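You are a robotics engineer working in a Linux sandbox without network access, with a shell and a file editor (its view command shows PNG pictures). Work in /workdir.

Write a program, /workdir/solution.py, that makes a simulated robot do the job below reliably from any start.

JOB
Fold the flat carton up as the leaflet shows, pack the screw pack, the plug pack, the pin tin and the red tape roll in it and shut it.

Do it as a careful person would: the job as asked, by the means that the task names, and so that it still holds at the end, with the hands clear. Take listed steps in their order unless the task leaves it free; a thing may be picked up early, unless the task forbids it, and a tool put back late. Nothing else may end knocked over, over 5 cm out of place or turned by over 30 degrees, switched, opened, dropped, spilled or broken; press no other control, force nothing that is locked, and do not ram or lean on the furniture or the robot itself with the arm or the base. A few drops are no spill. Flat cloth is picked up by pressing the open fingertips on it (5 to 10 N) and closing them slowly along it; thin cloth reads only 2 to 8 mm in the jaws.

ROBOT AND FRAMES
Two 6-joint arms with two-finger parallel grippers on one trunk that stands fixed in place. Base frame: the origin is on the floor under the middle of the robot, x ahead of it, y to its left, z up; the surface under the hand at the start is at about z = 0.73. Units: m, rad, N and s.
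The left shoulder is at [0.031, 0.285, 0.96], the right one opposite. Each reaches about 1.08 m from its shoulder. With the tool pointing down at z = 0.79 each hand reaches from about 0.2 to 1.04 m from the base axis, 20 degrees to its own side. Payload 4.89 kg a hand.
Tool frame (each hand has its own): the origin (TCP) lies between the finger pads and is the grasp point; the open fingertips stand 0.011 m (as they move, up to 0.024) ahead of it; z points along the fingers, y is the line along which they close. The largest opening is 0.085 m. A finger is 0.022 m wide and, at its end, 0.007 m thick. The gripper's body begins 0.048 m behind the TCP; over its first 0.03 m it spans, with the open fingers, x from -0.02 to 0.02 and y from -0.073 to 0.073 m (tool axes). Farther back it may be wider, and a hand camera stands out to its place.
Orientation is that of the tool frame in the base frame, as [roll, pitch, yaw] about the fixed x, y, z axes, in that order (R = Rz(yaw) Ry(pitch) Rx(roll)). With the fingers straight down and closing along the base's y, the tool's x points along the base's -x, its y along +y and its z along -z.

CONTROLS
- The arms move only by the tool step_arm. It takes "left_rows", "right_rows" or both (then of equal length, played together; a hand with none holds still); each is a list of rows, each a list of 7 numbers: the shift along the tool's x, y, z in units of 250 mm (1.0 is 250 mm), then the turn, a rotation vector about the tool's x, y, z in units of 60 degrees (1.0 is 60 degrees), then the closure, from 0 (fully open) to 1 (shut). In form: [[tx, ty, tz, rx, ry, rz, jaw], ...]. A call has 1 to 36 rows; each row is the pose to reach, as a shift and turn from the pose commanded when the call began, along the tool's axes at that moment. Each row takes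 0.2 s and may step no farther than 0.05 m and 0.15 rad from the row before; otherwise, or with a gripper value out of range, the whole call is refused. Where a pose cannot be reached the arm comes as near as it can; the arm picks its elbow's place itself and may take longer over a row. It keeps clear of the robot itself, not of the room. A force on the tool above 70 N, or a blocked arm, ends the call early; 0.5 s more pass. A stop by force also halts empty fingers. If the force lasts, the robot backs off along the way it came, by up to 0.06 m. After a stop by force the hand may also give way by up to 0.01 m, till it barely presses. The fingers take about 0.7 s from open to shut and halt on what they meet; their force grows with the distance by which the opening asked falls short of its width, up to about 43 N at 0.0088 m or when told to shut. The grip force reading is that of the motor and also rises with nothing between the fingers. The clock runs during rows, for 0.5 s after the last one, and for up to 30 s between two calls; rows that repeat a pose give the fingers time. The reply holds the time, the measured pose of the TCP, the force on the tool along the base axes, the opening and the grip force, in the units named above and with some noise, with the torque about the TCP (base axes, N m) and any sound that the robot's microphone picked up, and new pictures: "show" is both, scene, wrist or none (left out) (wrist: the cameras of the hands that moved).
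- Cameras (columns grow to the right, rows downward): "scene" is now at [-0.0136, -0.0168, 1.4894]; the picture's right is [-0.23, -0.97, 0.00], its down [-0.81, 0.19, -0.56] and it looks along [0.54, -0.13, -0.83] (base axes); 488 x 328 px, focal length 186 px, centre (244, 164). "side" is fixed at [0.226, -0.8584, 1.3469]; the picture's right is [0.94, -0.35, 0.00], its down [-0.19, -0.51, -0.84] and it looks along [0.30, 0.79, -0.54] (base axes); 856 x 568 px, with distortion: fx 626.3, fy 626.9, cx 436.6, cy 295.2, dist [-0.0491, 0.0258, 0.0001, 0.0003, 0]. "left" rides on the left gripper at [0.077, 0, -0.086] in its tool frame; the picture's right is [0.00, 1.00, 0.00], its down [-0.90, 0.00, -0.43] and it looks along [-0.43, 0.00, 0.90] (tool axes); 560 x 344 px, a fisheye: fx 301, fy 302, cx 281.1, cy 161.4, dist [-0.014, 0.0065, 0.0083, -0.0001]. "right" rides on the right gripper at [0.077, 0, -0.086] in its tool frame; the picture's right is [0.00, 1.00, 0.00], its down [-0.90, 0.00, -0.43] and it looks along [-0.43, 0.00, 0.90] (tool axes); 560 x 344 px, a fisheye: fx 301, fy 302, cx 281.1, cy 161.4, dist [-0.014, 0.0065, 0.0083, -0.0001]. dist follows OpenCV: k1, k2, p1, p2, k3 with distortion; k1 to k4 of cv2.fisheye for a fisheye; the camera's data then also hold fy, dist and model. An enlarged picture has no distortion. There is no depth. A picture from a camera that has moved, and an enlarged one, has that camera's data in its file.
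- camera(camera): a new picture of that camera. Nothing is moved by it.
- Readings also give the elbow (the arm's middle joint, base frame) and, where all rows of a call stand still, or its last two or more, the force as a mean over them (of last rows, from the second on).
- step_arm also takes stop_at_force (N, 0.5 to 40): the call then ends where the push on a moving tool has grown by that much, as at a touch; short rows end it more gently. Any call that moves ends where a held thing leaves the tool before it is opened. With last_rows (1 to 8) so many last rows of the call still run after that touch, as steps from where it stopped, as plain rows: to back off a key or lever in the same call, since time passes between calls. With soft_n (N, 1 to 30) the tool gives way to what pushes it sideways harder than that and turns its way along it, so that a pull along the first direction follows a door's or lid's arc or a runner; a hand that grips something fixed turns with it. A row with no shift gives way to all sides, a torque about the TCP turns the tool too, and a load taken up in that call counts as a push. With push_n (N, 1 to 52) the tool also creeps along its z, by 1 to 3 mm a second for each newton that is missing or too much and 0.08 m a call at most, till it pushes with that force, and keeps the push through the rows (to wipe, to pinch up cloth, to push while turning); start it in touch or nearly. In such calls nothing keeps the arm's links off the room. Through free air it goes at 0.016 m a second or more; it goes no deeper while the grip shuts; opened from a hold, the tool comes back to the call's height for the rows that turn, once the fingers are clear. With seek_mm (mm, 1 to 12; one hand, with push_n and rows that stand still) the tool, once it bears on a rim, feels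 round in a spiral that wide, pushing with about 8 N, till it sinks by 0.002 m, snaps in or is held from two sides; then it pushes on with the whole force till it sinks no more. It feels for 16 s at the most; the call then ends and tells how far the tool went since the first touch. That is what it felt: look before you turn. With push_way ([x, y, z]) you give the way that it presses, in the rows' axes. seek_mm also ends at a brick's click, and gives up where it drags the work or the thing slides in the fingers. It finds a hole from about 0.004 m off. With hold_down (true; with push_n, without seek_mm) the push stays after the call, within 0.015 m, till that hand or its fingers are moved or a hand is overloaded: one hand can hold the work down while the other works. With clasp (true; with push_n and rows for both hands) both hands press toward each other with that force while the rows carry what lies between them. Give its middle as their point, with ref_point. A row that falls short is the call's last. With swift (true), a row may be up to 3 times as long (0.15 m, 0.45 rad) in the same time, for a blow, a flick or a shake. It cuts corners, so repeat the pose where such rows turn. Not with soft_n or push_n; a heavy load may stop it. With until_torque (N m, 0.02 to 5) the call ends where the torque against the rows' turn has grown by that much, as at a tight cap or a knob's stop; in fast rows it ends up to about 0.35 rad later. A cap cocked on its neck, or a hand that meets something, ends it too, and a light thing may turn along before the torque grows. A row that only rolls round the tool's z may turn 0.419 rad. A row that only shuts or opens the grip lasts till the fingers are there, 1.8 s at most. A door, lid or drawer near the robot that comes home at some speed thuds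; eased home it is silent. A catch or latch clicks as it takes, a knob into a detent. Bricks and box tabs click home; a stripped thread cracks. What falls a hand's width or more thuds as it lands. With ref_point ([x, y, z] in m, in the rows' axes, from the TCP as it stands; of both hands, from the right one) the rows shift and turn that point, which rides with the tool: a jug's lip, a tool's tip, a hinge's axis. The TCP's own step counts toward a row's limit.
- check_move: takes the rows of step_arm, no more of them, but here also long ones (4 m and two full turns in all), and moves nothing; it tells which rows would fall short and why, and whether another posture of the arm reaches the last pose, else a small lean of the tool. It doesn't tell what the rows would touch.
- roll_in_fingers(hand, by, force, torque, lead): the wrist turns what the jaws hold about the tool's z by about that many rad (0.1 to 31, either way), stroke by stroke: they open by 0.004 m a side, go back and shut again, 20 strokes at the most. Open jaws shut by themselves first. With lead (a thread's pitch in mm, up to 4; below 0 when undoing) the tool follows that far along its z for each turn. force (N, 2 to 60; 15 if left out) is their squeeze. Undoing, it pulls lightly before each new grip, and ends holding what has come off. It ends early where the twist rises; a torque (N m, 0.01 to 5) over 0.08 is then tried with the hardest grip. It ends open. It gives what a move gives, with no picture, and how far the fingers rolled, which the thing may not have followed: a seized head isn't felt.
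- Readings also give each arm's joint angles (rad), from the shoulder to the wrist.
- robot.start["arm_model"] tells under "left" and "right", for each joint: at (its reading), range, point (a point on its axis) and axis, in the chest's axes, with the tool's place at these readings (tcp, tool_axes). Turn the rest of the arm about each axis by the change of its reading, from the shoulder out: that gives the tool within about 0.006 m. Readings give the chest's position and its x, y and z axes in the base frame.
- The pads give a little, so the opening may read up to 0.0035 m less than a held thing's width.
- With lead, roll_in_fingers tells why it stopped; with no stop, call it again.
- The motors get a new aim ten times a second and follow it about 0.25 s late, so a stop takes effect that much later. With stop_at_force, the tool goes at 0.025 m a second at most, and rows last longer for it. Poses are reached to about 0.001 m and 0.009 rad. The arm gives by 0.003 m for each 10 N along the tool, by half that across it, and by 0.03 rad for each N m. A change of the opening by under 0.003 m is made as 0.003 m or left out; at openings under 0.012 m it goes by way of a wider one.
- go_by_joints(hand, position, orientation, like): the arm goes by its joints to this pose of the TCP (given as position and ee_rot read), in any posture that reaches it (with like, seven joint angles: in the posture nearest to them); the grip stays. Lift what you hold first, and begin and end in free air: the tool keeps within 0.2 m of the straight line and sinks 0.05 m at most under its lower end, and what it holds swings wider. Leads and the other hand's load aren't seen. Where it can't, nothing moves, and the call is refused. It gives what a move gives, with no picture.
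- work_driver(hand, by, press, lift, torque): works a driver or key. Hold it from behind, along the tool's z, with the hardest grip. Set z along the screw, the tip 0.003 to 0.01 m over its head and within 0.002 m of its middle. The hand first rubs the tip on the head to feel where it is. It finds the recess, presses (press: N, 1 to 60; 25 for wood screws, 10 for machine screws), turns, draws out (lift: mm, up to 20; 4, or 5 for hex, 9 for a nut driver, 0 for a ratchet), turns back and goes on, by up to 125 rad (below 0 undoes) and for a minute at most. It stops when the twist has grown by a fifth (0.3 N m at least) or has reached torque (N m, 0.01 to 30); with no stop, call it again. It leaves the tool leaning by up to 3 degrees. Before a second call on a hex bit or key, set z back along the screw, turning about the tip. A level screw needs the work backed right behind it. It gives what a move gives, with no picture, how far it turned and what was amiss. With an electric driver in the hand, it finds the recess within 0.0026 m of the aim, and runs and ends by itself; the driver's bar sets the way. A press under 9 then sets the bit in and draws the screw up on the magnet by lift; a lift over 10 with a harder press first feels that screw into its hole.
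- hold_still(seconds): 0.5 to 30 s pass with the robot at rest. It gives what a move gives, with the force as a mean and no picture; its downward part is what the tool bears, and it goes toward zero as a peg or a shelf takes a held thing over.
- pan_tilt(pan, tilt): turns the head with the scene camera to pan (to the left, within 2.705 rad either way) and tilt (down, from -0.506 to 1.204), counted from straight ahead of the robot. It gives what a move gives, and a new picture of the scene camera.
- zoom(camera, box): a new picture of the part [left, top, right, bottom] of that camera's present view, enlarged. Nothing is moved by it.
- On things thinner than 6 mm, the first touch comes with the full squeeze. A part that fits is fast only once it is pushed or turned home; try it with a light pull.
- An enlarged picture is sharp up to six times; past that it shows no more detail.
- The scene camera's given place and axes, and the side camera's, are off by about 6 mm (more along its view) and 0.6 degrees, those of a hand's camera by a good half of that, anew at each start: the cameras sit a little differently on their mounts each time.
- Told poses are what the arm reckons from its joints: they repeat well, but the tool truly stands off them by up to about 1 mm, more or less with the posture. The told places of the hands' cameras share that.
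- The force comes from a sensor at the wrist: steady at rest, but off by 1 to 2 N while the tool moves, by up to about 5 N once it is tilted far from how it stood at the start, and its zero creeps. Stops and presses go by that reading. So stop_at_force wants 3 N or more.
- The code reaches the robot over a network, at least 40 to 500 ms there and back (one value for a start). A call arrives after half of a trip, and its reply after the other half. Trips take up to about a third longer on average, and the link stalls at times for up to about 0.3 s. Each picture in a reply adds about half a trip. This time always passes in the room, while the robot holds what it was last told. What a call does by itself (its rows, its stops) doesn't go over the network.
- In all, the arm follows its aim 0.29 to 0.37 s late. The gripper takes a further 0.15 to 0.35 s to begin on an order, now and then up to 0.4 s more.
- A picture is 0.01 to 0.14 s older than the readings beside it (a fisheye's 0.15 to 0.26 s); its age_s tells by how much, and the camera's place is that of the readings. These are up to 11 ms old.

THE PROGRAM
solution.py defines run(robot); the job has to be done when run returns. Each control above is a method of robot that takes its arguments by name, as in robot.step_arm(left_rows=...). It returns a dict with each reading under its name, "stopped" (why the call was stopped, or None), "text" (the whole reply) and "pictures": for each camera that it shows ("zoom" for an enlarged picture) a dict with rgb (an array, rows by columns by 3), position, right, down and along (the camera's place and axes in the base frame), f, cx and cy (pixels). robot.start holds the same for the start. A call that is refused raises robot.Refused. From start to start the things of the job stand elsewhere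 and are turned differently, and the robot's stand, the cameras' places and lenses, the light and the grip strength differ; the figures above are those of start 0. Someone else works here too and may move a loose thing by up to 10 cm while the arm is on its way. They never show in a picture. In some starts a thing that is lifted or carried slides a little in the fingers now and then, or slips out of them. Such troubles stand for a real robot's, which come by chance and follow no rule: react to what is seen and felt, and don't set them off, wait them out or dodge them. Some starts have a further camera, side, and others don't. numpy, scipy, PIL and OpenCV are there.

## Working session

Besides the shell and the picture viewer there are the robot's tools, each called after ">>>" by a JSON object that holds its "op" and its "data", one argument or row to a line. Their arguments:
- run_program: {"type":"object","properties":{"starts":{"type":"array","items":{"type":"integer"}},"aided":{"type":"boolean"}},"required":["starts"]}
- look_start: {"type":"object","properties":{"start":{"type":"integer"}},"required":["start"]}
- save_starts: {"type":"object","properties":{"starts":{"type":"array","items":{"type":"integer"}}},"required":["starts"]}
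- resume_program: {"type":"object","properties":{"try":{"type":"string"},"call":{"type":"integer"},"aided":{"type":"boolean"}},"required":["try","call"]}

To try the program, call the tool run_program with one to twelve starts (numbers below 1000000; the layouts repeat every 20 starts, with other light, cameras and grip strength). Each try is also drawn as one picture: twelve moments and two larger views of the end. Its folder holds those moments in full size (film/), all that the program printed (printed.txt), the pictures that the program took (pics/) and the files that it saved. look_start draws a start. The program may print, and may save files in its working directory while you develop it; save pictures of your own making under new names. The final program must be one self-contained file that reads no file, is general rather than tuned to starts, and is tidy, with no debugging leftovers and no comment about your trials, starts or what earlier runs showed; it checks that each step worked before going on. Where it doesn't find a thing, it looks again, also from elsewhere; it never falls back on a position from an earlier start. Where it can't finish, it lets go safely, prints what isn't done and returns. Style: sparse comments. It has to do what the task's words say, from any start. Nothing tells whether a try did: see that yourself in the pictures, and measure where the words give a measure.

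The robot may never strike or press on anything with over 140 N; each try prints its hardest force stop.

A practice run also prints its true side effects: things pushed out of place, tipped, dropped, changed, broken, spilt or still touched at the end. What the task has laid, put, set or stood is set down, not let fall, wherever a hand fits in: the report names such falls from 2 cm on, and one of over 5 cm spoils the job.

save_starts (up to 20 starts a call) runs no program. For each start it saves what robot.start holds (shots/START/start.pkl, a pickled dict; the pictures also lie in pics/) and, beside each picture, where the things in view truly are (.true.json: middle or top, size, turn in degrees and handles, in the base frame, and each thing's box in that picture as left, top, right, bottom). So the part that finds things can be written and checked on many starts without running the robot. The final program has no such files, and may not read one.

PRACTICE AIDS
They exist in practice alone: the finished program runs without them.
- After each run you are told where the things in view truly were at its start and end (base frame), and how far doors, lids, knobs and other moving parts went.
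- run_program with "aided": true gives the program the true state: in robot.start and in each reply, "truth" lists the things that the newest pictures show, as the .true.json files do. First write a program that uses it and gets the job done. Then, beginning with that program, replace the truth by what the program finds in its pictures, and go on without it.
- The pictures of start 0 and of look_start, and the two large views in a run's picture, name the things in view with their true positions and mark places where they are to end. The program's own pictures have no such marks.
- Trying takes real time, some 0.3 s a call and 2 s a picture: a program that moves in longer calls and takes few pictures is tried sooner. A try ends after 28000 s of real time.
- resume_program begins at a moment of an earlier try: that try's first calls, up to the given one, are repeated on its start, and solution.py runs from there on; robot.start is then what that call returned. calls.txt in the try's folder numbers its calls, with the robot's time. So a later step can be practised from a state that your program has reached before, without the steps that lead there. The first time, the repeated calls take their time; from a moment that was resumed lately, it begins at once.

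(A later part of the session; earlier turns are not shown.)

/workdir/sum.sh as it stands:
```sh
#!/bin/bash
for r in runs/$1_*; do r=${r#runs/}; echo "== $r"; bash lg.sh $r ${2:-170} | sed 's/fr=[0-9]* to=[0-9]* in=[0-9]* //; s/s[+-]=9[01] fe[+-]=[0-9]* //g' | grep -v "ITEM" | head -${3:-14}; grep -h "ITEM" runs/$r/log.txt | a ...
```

```bash
cd /workdir && for r in runs/066_*; do echo == $r; grep -h "PRINT\|END\|out of reach\|CLEAR=-" $r/log.txt | awk '{k=$1 $2 $3 $4 $5 $6; if(k!=p) print; p=k}' | sed 's/s[+-]=9[01] fe[+-]=[0-9]* //g' | cut -c1-220 | head -8; done
```

```text
== runs/066_start121
PRINT Trying again: the pin tin has moved
PRINT The carton is folded, packed and shut.
END true-est=(0.8,1.5,-0.5) fr=89 to=91 in=88 ba=88 li=95 fl=85 be+=92 w+=100 be-=92 w-=99 scre=[-37, -28, 12],0 plug=[36, 33, 12],0 pin =[-32, 33, 11],0 red =[31, -29, 11],0
== runs/066_start124
PRINT Stopped: it did not work in several tries. Not done: fold the lid's wings, fold the lid's flap, pack the four things, shut the lid
END true-est=(0.7,0.9,-0.1) fr=89 to=92 in=87 ba=39 be+=93 w+=102 be-=94 w-=100 scre=[29, -274, 9],0 plug=[-68, -327, 9],0 pin =[-243, 288, 8],0 red =[-123, 339, 8],0
== runs/066_start127
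PRINT The carton is folded, packed and shut.
END true-est=(0.1,1.4,0.2) fr=89 to=90 in=89 ba=88 li=94 fl=85 be+=90 w+=99 be-=90 w-=98 scre=[-37, -27, 12],0 plug=[37, 34, 12],0 pin =[-30, 34, 11],0 red =[31, -28, 11],0
== runs/066_start130
PRINT The carton is folded, packed and shut.
END true-est=(-0.2,2.0,-0.1) fr=89 to=90 in=89 ba=88 li=95 fl=85 be+=90 w+=99 be-=90 w-=98 scre=[-37, -28, 12],0 plug=[36, 34, 12],0 pin =[-31, 33, 11],0 red =[32, -29, 11],0
== runs/066_start131
PRINT Trying again: the plug pack is not rightly between the fingers
PRINT The carton is folded, packed and shut.
END true-est=(-0.3,0.8,0.3) fr=89 to=91 in=88 ba=88 li=94 fl=86 be+=90 w+=98 be-=90 w-=98 scre=[-36, -29, 12],0 plug=[38, 30, 12],0 pin =[-31, 31, 11],0 red =[31, -28, 11],0
== runs/066_start139
PRINT The carton is folded, packed and shut.
END true-est=(0.2,-0.7,0.8) fr=89 to=90 in=89 ba=88 li=95 fl=85 be+=90 w+=99 be-=90 w-=100 scre=[-38, -29, 12],0 plug=[38, 32, 12],0 pin =[-29, 34, 11],0 red =[31, -29, 11],0
```

```bash
cd /workdir; grep SURVEY runs/066_start124/log.txt | tail -20; cat runs/066_start124/printed.txt | tail -20; wc -l src/*.py
```

```text
   SURVEY moved=(-0.1,0.2,0.0) share=0.89  || true-est=(0.0,-0.9,0.3) 
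   SURVEY moved=(2.0,0.1,0.5) share=0.92 s-=94 fe-=-39 be-=-40 || true-est=(0.0,-0.6,-0.2) s-=93 fe-=-39 be-=-39
   SURVEY moved=(-1.9,-0.1,-0.5) share=0.93 s+=94 fe+=-38 s-=94 fe-=-39 be-=-39 be+=-39 || true-est=(0.0,-0.9,0.3) s+=93 fe+=-38 be+=-38 s-=93 fe-=-39 be-=-39
   SURVEY moved=(1.9,0.5,1.1) share=0.99 fe-=84 s+=94 fe+=-39 s-=88 be-=-39 be+=-39 || true-est=(-0.1,-0.0,0.3) s+=93 fe+=-38 be+=-38 s-=87 fe-=82 be-=-39
   SURVEY moved=(-0.6,0.6,-0.6) share=0.99 fe+=84 fe-=84 s+=89 s-=87 be-=-39 be+=-39 || true-est=(0.3,0.3,-0.2) s+=88 fe+=81 be+=-38 s-=87 fe-=82 be-=-39
   SURVEY moved=(0.1,0.2,0.0) share=0.88 fe+=84 fe-=84 s+=88 s-=87 be-=-38 be+=-39 || true-est=(0.2,0.1,-0.2) s+=88 fe+=81 be+=-38 s-=87 fe-=82 be-=-39
   SURVEY moved=(0.4,1.4,-0.2) share=0.74 fr=43 fe+=84 fe-=84 s+=88 s-=86 be-=-39 be+=-39 to=1 in=1 || true-est=(-1.2,-1.5,-0.0) fr=43 s+=85 fe+=81 be+=-38 s-=85 fe-=90 be-=-39
   SURVEY moved=(-0.8,-0.7,0.0) share=0.84 fr=90 fe+=85 fe-=85 s+=88 s-=90 be-=-38 be+=-38 to=90 in=90 || true-est=(-0.4,-0.8,-0.0) fr=90 to=94 in=85 s+=90 fe+=90 be+=-38 s-=90 fe-=90 be-=-39
   SURVEY moved=(-0.1,-0.9,0.0) share=0.85 be-=-38 be+=-39 || true-est=(-0.3,0.1,-0.1) fr=90 to=94 in=85 s+=90 fe+=90 be+=-38 s-=90 fe-=90 be-=-39
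   SURVEY moved=(-0.1,-0.1,0.0) share=0.91 be-=84 be+=-38 || true-est=(-0.2,0.2,-0.1) fr=90 to=95 in=86 s+=90 fe+=90 be+=-38 s-=90 fe-=90 be-=94
   SURVEY moved=(0.2,-0.1,-0.0) share=0.98 be+=84 be-=84 || true-est=(-0.4,0.3,-0.1) fr=90 to=95 in=86 s+=90 fe+=90 be+=93 s-=90 fe-=90 be-=94
   SURVEY moved=(0.1,0.6,-0.0) share=0.96 be+=84 be-=85 ba=42 li=4 || true-est=(0.5,-0.1,-0.0) fr=89 to=93 in=87 ba=42 li=2 s+=90 fe+=90 be+=93 s-=90 fe-=90 be-=94
   SURVEY moved=(0.2,0.0,0.1) share=0.82 w-=101 be+=84 be-=85 ba=42 li=3 || true-est=(0.3,-0.2,-0.1) fr=89 to=92 in=87 ba=42 li=3 s+=90 fe+=90 be+=93 s-=90 fe-=90 be-=94 w-=100
   SURVEY moved=(-0.6,-0.3,-0.1) share=0.65 w+=33 w-=100 be+=84 be-=85 ba=41 li=3 || true-est=(1.0,0.1,-0.1) fr=89 to=92 in=87 ba=42 li=3 s+=90 fe+=90 be+=93 w+=99 s-=90 fe-=90 be-=94 w-=100
   SURVEY moved=(0.1,0.2,0.0) share=0.66 w+=33 w-=100 be+=84 be-=85 ba=42 li=2 || true-est=(0.9,-0.1,-0.1) fr=89 to=92 in=87 ba=42 li=3 s+=90 fe+=90 be+=93 w+=101 s-=90 fe-=90 be-=94 w-=100
   SURVEY moved=(0.3,-0.1,0.1) share=0.65 w+=33 w-=100 be+=84 be-=85 ba=42 li=2 || true-est=(0.6,-0.0,-0.1) fr=89 to=92 in=87 ba=42 li=3 s+=90 fe+=90 be+=93 w+=101 s-=90 fe-=90 be-=94 w-=100
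   SURVEY moved=(0.0,-0.1,0.0) share=0.66 w+=33 w-=100 be+=84 be-=85 ba=42 li=2 || true-est=(0.6,0.1,-0.1) fr=89 to=92 in=87 ba=42 li=3 s+=90 fe+=90 be+=93 w+=101 s-=90 fe-=90 be-=94 w-=100
   SURVEY moved=(-0.3,0.2,-0.0) share=0.66 w+=36 w-=100 be+=84 be-=85 ba=42 li=2 || true-est=(0.9,-0.1,-0.1) fr=89 to=92 in=87 ba=42 li=3 s+=90 fe+=90 be+=93 w+=102 s-=90 fe-=90 be-=94 w-=100
Stopped: it did not work in several tries. Not done: fold the lid's wings, fold the lid's flap, pack the four 
    10 src/aid.py
   167 src/base.py
   102 src/carton.py
   127 src/dbg.py
    34 src/exp_042.py
   329 src/fold.py
   329 src/fold_v1_works.py
    67 src/items.py
   506 src/job.py
   384 src/job_042.py
   506 src/job_055.py
   110 src/main.py
   240 src/pack.py
   116 src/pack_042.py
   135 src/pack_044.py
   197 src/pack_055.py
   240 src/pack_065.py
   143 src/see.py
  1079 src/sol_042.py
  4821 total
```

```bash
cd /workdir; cat src/base.py src/see.py src/carton.py
```

```text
"""Folds a flat mailer carton, packs four things in it and shuts it."""
import itertools
import re

import cv2
import numpy as np
from scipy.spatial.transform import Rotation as Rot

HANDS = ('left', 'right')
X, Y, Z = np.eye(3)
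MM = 0.001
TABLE = 0.73
OPEN = 0.085
FINGER_W, FINGER_T = 11 * MM, 6.5 * MM  # half width, thickness
HALF = 1.5 * MM  # half the card's thickness
rad = np.radians


class Trouble(Exception):
    pass


def vec(*a):
    return np.array(a, float)


def unit(v):
    return v / np.linalg.norm(v)


def turn(axis, angle):
    return Rot.from_rotvec(unit(axis) * angle).as_matrix()


def rotvec(R):
    return Rot.from_matrix(R).as_rotvec()


def swing(d, n, deg):
    """The direction d, turned towards n."""
    return d * np.cos(rad(deg)) + n * np.sin(rad(deg))


def frame(z, x):
    """Tool axes with the fingers along z and the camera towards x."""
    z = unit(z)
    x = unit(x - (x @ z) * z)
    return np.column_stack([x, np.cross(z, x), z])


def downward(deg):
    """Tool axes with the fingers down and the camera turned from the robot's side towards its left."""
    return frame(-Z, swing(-X, Y, deg))


def blend(a, b, n):
    return [np.add(a, k * np.subtract(b, a)) for k in np.arange(1, n + 1) / n]


def tip_reach(gap):
    """How far the fingertips stand ahead of the TCP at this opening."""
    s = (gap / 2 - 0.005) / 0.057
    return 0.0105 + 0.057 * (np.sqrt(1 - s * s) - 0.753)


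def hand_boxes(gap):
    """The hand as boxes in the tool's frame, each a middle and half its size: fingers, links, body, camera."""
    w, boxes = gap / 2 / MM, []
    for s in (1, -1):
        boxes += [((0, s * (w + 4.5), (tip_reach(gap) / MM - 27) / 2), (11, 4.5, (tip_reach(gap) / MM + 27) / 2)),
                  ((0, s * (w + 7), -37), (13, 14, 11))]
    boxes += [((0, 0, -63), (20, 45 + 0.66 * w, 15)), ((0, 0, -170), (42, 42, 92)), ((55, 0, -95), (45, 25, 25))]
    return np.array(boxes) * MM


class Pose:
    def __init__(self, p, R, gap):
        self.p, self.R, self.gap = np.array(p, float), np.array(R, float), float(gap)

    def moved(self, d=(0, 0, 0), gap=None):
        return Pose(self.p + d, self.R, self.gap if gap is None else gap)

    def turned(self, point, Q):
        return Pose(point + Q @ (self.p - point), Q @ self.R, self.gap)

    def towards(self, o, t):
        R = self.R @ Rot.from_rotvec(t * rotvec(self.R.T @ o.R)).as_matrix()
        return Pose(self.p + t * (o.p - self.p), R, self.gap + t * (o.gap - self.gap))

    def tip(self):
        return self.p + self.R[:, 2] * tip_reach(self.gap)


class Arms:
    """Moves the hands through poses given in the base frame."""

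    def __init__(self, robot):
        self.robot, self.last, self.heard = robot, robot.start, ''
        self.aim = {h: self.pose(h) for h in HANDS}
        self.camera = {}
        for h, q in self.aim.items():
            pic = robot.start['pictures'][h]
            axes = np.column_stack([pic['right'], pic['down'], pic['along']])
            self.camera[h] = q.R.T @ (pic['position'] - q.p), q.R.T @ axes

    def pose(self, h):
        R = Rot.from_euler('xyz', self.last[h + '_ee_rot']).as_matrix()
        return Pose(self.last[h + '_position'], R, self.gap(h))

    def gap(self, h):
        return min(self.last[h + '_finger_gap'], OPEN)

    def sync(self, h):
        self.aim[h] = self.pose(h).moved(gap=self.aim[h].gap)

    def rows(self, h, poses):
        a = self.aim[h]
        return [[*map(float, a.R.T @ (q.p - a.p) / 0.25), *map(float, rotvec(a.R.T @ q.R) / rad(60)),
                 float(np.clip(1 - q.gap / OPEN, 0, 1))] for q in poses]

    def path(self, h, goals, step=0.03, angle=0.13):
        out, a = [], self.aim[h]
        for b in goals if isinstance(goals, list) else [goals]:
            n = max(np.linalg.norm(b.p - a.p) / step, np.linalg.norm(rotvec(a.R.T @ b.R)) / angle, 1)
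            n = int(np.ceil(n - 1e-6))
            out += [a.towards(b, (i + 1) / n) for i in range(n)]
            a = b
        return out

    def play(self, paths, carrying=False, show='none', tries=10, **options):
        """Returns why the move was stopped, or None.

        It goes on after a row that falls short, and after card that slides off the fingers."""
        n = max(len(p) for p in paths.values())
        paths = {h: p + [p[-1]] * (n - len(p)) for h, p in paths.items()}
        for i in range(0, n, 36):
            rows = {h + '_rows': self.rows(h, p[i:i + 36]) for h, p in paths.items()}
            self.last = self.robot.step_arm(**rows, show=show if i + 36 >= n else 'none', **options)
            self.heard += self.last['text']
            stop, short = self.last['stopped'], re.search(r'out of reach.*', self.last['text'])
            why = stop or (short and short.group())
            for h, p in paths.items():
                self.aim[h] = p[i:i + 36][-1]
                if why:
                    self.sync(h)
            if why:
                row = re.search(r'row (\d+)', why)
                if not row or not tries or (stop and (carrying or 'left the tool' not in stop)):
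                    return why
                i = min(i + int(row.group(1)) - 1 + (0 if stop else 2), n - 1)
                rest = {h: self.path(h, p[i:]) for h, p in paths.items()}
                return self.play(rest, carrying, show, tries - 1 if i < n - 1 else 0, **options)
        return None

    def reaches(self, h, poses):
        rows = self.rows(h, poses[::len(poses) // 36 + 1])
        return 'fall short' not in self.robot.check_move(**{h + '_rows': rows})['text']

    def wait(self, seconds):
        self.last = self.robot.hold_still(seconds=seconds)

    def looking(self, h, eye, along, top):
        """The pose that puts the hand's camera at eye, looking along, with the picture's top towards top."""
        offset, axes = self.camera[h]
        down = -unit(top - (top @ along) * along)
        R = np.column_stack([np.cross(down, along), down, along]) @ axes.T
        return Pose(eye - R @ offset, R, OPEN)


# Ranges of hue and saturation. A second range is the colour as it looks in a glare.
COLOURS = {'card': [(24, 46, 0.30, 0.64), (22, 37, 0.6, 0.78)], 'mat': [(110, 185, 0.25, 1)],
           'screw pack': [(200, 245, 0.28, 1)], 'plug pack': [(37, 62, 0.60, 1), (47, 75, 0.30, 1)],
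           'pin tin': [(13, 30, 0.62, 1), (12, 21, 0.33, 1)], 'red tape roll': [(-14, 12, 0.42, 1)],
           'metal': [(0, 360, -1, 0.24)], 'bright metal': [(0, 360, -1, 0.24)]}
DARKEST = {'mat': 0.06, 'pin tin': 0.19, 'metal': 0.25}


class View:
    """A hand camera's picture without its distortion. Nearer to the robot than brink, it may show the floor."""
    SIZE, FOCAL, CENTRE = (800, 520), 300.0, vec(400, 250)

    def __init__(self, pic, hand, poses, brink):
        self.hand, self.p = hand, np.array(pic['position'], float)
        self.R = np.column_stack([pic['right'], pic['down'], pic['along']])
        lens = np.array([[pic['f'], 0, pic['cx']], [0, pic['fy'], pic['cy']], [0, 0, 1]], float)
        plain = np.array([[self.FOCAL, 0, self.CENTRE[0]], [0, self.FOCAL, self.CENTRE[1]], [0, 0, 1]])
        maps = cv2.fisheye.initUndistortRectifyMap(lens, np.array(pic['dist'], float), np.eye(3), plain,
                                                   self.SIZE, cv2.CV_32FC1)
        rgb = cv2.remap(np.asarray(pic['rgb'], np.float32) / 255, *maps, cv2.INTER_LINEAR)
        signs = np.array(list(itertools.product((-1, 1), repeat=3)))
        hands = [(middle + signs * half) @ q.R.T + q.p for h, q in poses.items()
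                 for middle, half in hand_boxes(q.gap)[:5 if h == hand else 7]]
        hands = [box for box in hands if ((box - self.p) @ self.R[:, 2]).max() > 0.02]
        hidden = cv2.dilate(np.uint8(self.draw(hands, np.zeros(6))), np.ones((21, 21), np.uint8))
        self.seen = (cv2.erode(np.uint8(rgb.max(2) > 0), np.ones((5, 5), np.uint8)) > 0) & (hidden == 0)
        self.rgb = cv2.GaussianBlur(rgb, (0, 0), 0.7)
        self.hsv = cv2.cvtColor(self.rgb, cv2.COLOR_RGB2HSV)
        card, value = self.mask('card'), self.hsv[..., 2]
        self.beyond = self.on_plane(np.indices(self.SIZE).T, TABLE, np.zeros(6))[..., 0] < brink
        floor = self.beyond & (value < 0.4 * np.percentile(np.append(value[card], 0), 85))
        self.card = card & ~floor

    def mask(self, name):
        h, s, v = cv2.split(self.hsv)
        fits = [((h - h0) % 360 < h1 - h0) & (s > s0) & (s <= s1) for h0, h1, s0, s1 in COLOURS[name]]
        darkest = DARKEST.get(name, 0.13)
        if name == 'bright metal':  # brighter than the grey table
            darkest = 1.25 * np.median(np.append(v[self.mask('metal') & self.seen & ~self.beyond], 0.4))
        return np.any(fits, 0) & (v > darkest)

    def votes(self, expected):
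        """How much each pixel speaks for card. Patches away from the expected one don't count."""
        labels = cv2.connectedComponents(opened(self.card))[1]
        stray = (np.bincount(labels[expected], minlength=labels.max() + 1) < 100)[labels] & (labels > 0)
        cases = [self.card & ~stray, self.mask('card'), self.mask('mat'), self.hsv[..., 2] > 0.25]
        return np.float32(np.select(cases, [1, 0, -0.6, -0.4]) * self.seen)

    def project(self, points, mount):
        """mount: how the camera truly sits off its told place, as a shift and a turn."""
        q = ((points - self.p) @ self.R - mount[:3]) @ Rot.from_rotvec(mount[3:]).as_matrix()
        return self.CENTRE + self.FOCAL * q[..., :2] / np.maximum(q[..., 2:], 0.01)

    def on_plane(self, pixel, z, mount):
        ray = np.insert((pixel - self.CENTRE) / self.FOCAL, 2, 1, -1) @ (self.R @ Rot.from_rotvec(mount[3:]).as_matrix()).T
        eye = self.p + self.R @ mount[:3]
        return eye + ray * (z - eye[2]) / np.minimum(ray[..., 2:], -1e-3)

    def draw(self, solids, mount):
        image = np.zeros(self.SIZE[::-1], np.uint8)
        for s in solids:
            hull = cv2.convexHull(np.int32(16 * self.project(s, mount).clip(-2000, 2000)))
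            cv2.fillConvexPoly(image, hull, 1, shift=4)
        return image > 0

    def outline(self, solids, mount):
        """Points of the silhouette of convex solids, each as two corners and a share, with their normals."""
        ends, shares, first = [], [], 0
        corners = self.project(np.vstack(solids), mount)
        for s in solids:
            hull = first + cv2.convexHull(np.float32(corners[first:first + len(s)]), returnPoints=False).ravel()
            for i, j in zip(hull, np.roll(hull, -1)):
                n = int(min(np.linalg.norm(corners[j] - corners[i]), 600) / 5 + 0.7)
                ends += [(i, j)] * n
                shares += list((np.arange(n) + 0.5) / max(n, 1))
            first += len(s)
        ends, shares = np.array(ends, int).reshape(-1, 2), np.array(shares)[:, None]
        along = corners[ends[:, 1]] - corners[ends[:, 0]]
        normals = along[:, ::-1] * (1, -1) / np.linalg.norm(along, axis=1, keepdims=True)
        at = self.project(between(np.vstack(solids), ends, shares), mount)
        free = ~sample(self.draw(solids, mount), at, normals, np.arange(2, 8.0)).any(1)
        free &= sample(self.seen, at, normals, np.arange(-4, 5.0, 4)).all(1)
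        return ends[free], shares[free], at[free], normals[free]

    def edges(self, name, at, normals, reach):
        """How far along each normal the colour ends; nan where it doesn't."""
        steps = np.arange(-reach - 3, reach + 3.1, 0.5)
        mask = self.mask(name)
        sure, shade = (self.card, self.rgb @ np.float32([1, -0.5, -0.5])) if name == 'card' else (mask, mask)
        inside, beyond, level = (sample(a, at, normals, steps) for a in (mask, sure, shade))
        fall = (level[:, :-2] - level[:, 2:]).clip(0)
        blur = cv2.GaussianBlur(fall, (9, 1), 1.5)[:, 5:-5] * (inside[:, :-12] > 0.7) * (beyond[:, 12:] < 0.3)
        near = np.abs(steps[1:-1] - steps[6:-6][blur.argmax(1), None]) <= 2
        weight = near * fall ** 2 + 1e-12
        return np.where(blur.max(1) > 0.012, weight @ steps[1:-1] / weight.sum(1), np.nan)


def opened(mask):
    return cv2.morphologyEx(np.uint8(mask), cv2.MORPH_OPEN, np.ones((3, 3), np.uint8))


def between(corners, ends, shares):
    return corners[ends[:, 0]] * (1 - shares) + corners[ends[:, 1]] * shares


def sample(image, at, normals, steps):
    if not len(at):
        return np.zeros((0, len(steps)), np.float32)
    grid = np.float32(at[:, None] + normals[:, None] * steps[:, None])
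    return cv2.remap(np.float32(image), grid, None, cv2.INTER_LINEAR)


def fit(views, name, model, guess, spread, reaches=(12, 6, 3, 3)):
    """Fits a model's silhouette to pictures. model(x) gives convex solids and the cameras' mounts.

    Returns x, its uncertainty, and the share of the outline that was found in its place."""
    step, guess, spread = np.zeros(len(guess)), np.array(guess, float), np.array(spread, float)
    for reach in reaches:
        solids, mounts = model(guess + spread * step)
        found, total = [], 0
        for view in views:
            ends, shares, at, normals = view.outline(solids, mounts[view.hand])
            if len(at):
                off = view.edges(name, at, normals, reach)
                ok = np.isfinite(off)
                found.append((view, ends[ok], shares[ok], (at + off[:, None] * normals)[ok], normals[ok]))
                total += len(at)

        def misses(step):
            solids, mounts = model(guess + spread * step)
            corners = np.vstack(solids)
            return np.concatenate([[]] + [((v.project(between(corners, e, s), mounts[v.hand]) - at) * n).sum(1)
                                          for v, e, s, at, n in found])
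        for _ in range(5):
            miss = misses(step)
            slope = np.column_stack([(misses(step + 1e-3 * e) - miss) / 1e-3 for e in np.eye(len(step))])
            weight = 0.25 / (1 + (miss / (0.3 * reach)) ** 2)
            stiff = (slope.T * weight) @ slope + np.eye(len(step))
            step = step - np.linalg.solve(stiff, slope.T @ (weight * miss) + step)
    share = (np.abs(misses(step)) < 1.5).sum() / max(total, 25 * len(views))
    return guess + spread * step, spread * np.sqrt(np.diag(np.linalg.inv(stiff))), share


def blank():
    """The carton's panels: parent, a point of the crease, the way out from it, and the outline, in mm.

    x runs along the front wall and y towards the lid, from the middle of the bottom."""
    def across(*half):
        return list(half) + [(-x, y) for x, y in half]
    panels = {
        'bottom': (None, 0, Y, across((86.5, -79), (86.5, 79))),
        'front': ('bottom', -79 * Y, -Y, across((87.8, -79), (87.8, -129))),
        'top': ('front', -129 * Y, -Y, across((84, -129), (84, -136))),
        'inner': ('top', -136 * Y, -Y, across((84, -136), (81.2, -184.5))),
        'back': ('bottom', 79 * Y, Y, across((86.5, 79), (86.5, 129.2))),
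        'lid': ('back', 129.2 * Y, Y, across((83, 129.2), (83, 277.5))),
        'flap': ('lid', 277.1 * Y, Y, across((77.5, 277.1), (66, 319.1)))}
    for s in (1, -1):
        def mirrored(*points):
            return [(s * x, y) for x, y in points]
        side = 'side', s
        panels['tab', s] = 'inner', 0, -Y, mirrored((31, -184), (64, -184), (63, -187.5), (32, -187.5))
        panels[side] = 'bottom', 86.5 * s * X, s * X, mirrored((86.5, -77), (136.7, -77), (136.7, 77), (86.5, 77))
        panels['front ear', s] = side, -75.6 * Y, -Y, mirrored((90, -76), (134.8, -76), (134.8, -116), (124.4, -136), (90, -136))
        panels['back ear', s] = side, 75.6 * Y, Y, mirrored((90, 76), (134.7, 76), (134.7, 113), (124.4, 133.2), (90, 133.2))
        panels['wing', s] = 'lid', 82 * s * X, s * X, mirrored((82, 135), (99, 143), (113.5, 160), (124.2, 182),
                                                               (124.2, 255), (82, 270))
    return panels


PANELS = blank()


def folded(centre, yaw, angles):
    """The panels as solids in the base frame, for creases bent by these angles in degrees."""
    placed, solids = {None: (turn(Z, yaw), centre)}, []
    for name, (parent, crease, out, outline) in PANELS.items():
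        R, p = placed[parent]
        if angles.get(name):
            Q = turn(np.cross(out, Z), rad(angles[name]))
            R, p = R @ Q, p + R @ (crease - Q @ crease) * MM
        placed[name] = R, p
        solids.append(np.array([(x, y, z) for x, y in outline for z in (-1.5, 1.5)]) * MM @ R.T + p)
    return solids


def find_flat(views, mounts, z):
    """The place and turn at which the flat carton best matches these pictures, and the mat's middle in x."""
    cell = 0.004
    grid = np.stack(np.meshgrid(np.arange(-0.1, 1.2, cell), np.arange(-0.8, 0.8, cell), [z], indexing='ij'), -1)[:, :, 0]

    def from_above(images):
        return sum(cv2.remap(np.float32(image), np.float32(view.project(grid, mounts[view.hand])), None, cv2.INTER_LINEAR)
                   for view, image in zip(views, images))
    card = from_above(view.votes(view.seen) for view in views)
    mat = cv2.erode(from_above(view.mask('mat') & view.seen for view in views), np.ones((3, 3), np.uint8))
    best = (-np.inf, None, None)
    for yaw in rad(np.arange(0, 360, 2.0)):
        shape = np.zeros((181, 181), np.uint8)
        for s in folded(np.zeros(3), yaw, {}):
            cv2.fillConvexPoly(shape, cv2.convexHull(np.int32(16 * (90 + s[:, 1::-1] / cell))), 1, shift=4)
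        shape = 2 * np.float32(shape) - cv2.dilate(shape, np.ones((9, 9), np.uint8))
        _, score, _, (j, i) = cv2.minMaxLoc(cv2.matchTemplate(card, shape, cv2.TM_CCORR))
        if score > best[0]:
            best = score, grid[i + 90, j + 90], yaw
    return *best[1:], np.percentile(np.append(grid[mat > 0.9, 0], 0.4), 4) + 0.147


def track(views, mounts, centre, yaw, angles, firm, creases):
    """Fits a partly folded carton, starting from what is expected.

    The firm creases keep their angles; those in creases may stand at any."""
    angles = dict.fromkeys(creases, 0) | angles
    votes = [view.votes(view.draw(folded(centre, yaw, angles), mounts[view.hand])) for view in views]
    names = [name for name in angles if name not in firm]
    x, axes = vec(*centre[:2], yaw, *(angles[name] for name in names)), np.eye(3 + len(names))

    def model(x):
        return folded(vec(x[0], x[1], centre[2]), x[2], angles | dict(zip(names, x[3:]))), mounts

    def cover(x):
        solids = model(x)[0]
        return sum(vote[view.draw(solids, mounts[view.hand])].sum() for view, vote in zip(views, votes))

    def scan(x):
        for name in creases:
            axis = axes[3 + names.index(name)]
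            tries = np.arange(-60 if 'ear' in name[0] else 0, 131, 3)
            x = x - x * axis + axis * max(tries, key=lambda a: cover(x - x * axis + a * axis) - 3 * abs(a - angles[name]))
        return x

    def slide(x):
        best = cover(x)
        for step in (0.04, 0.02, 0.008, 0.004):
            moves = [step * vec(*k) * (1, 1, 4) @ axes[:3] for k in itertools.product((-1, 0, 1), repeat=3)]
            while max(scores := [cover(x + m) for m in moves]) > best:
                best, x = max(scores), x + moves[np.argmax(scores)]
        return x
    stayed = scan(x)
    fits = [fit(views, 'card', model, guess, [0.01, 0.01, 0.05] + [4] * len(names), (8, 5, 3, 2))
            for guess in (stayed, slide(scan(slide(stayed))))]
    x, _, share = max(fits, key=lambda f: f[2])
    return vec(x[0], x[1], centre[2]), x[2], angles | dict(zip(names, x[3:])), share
```

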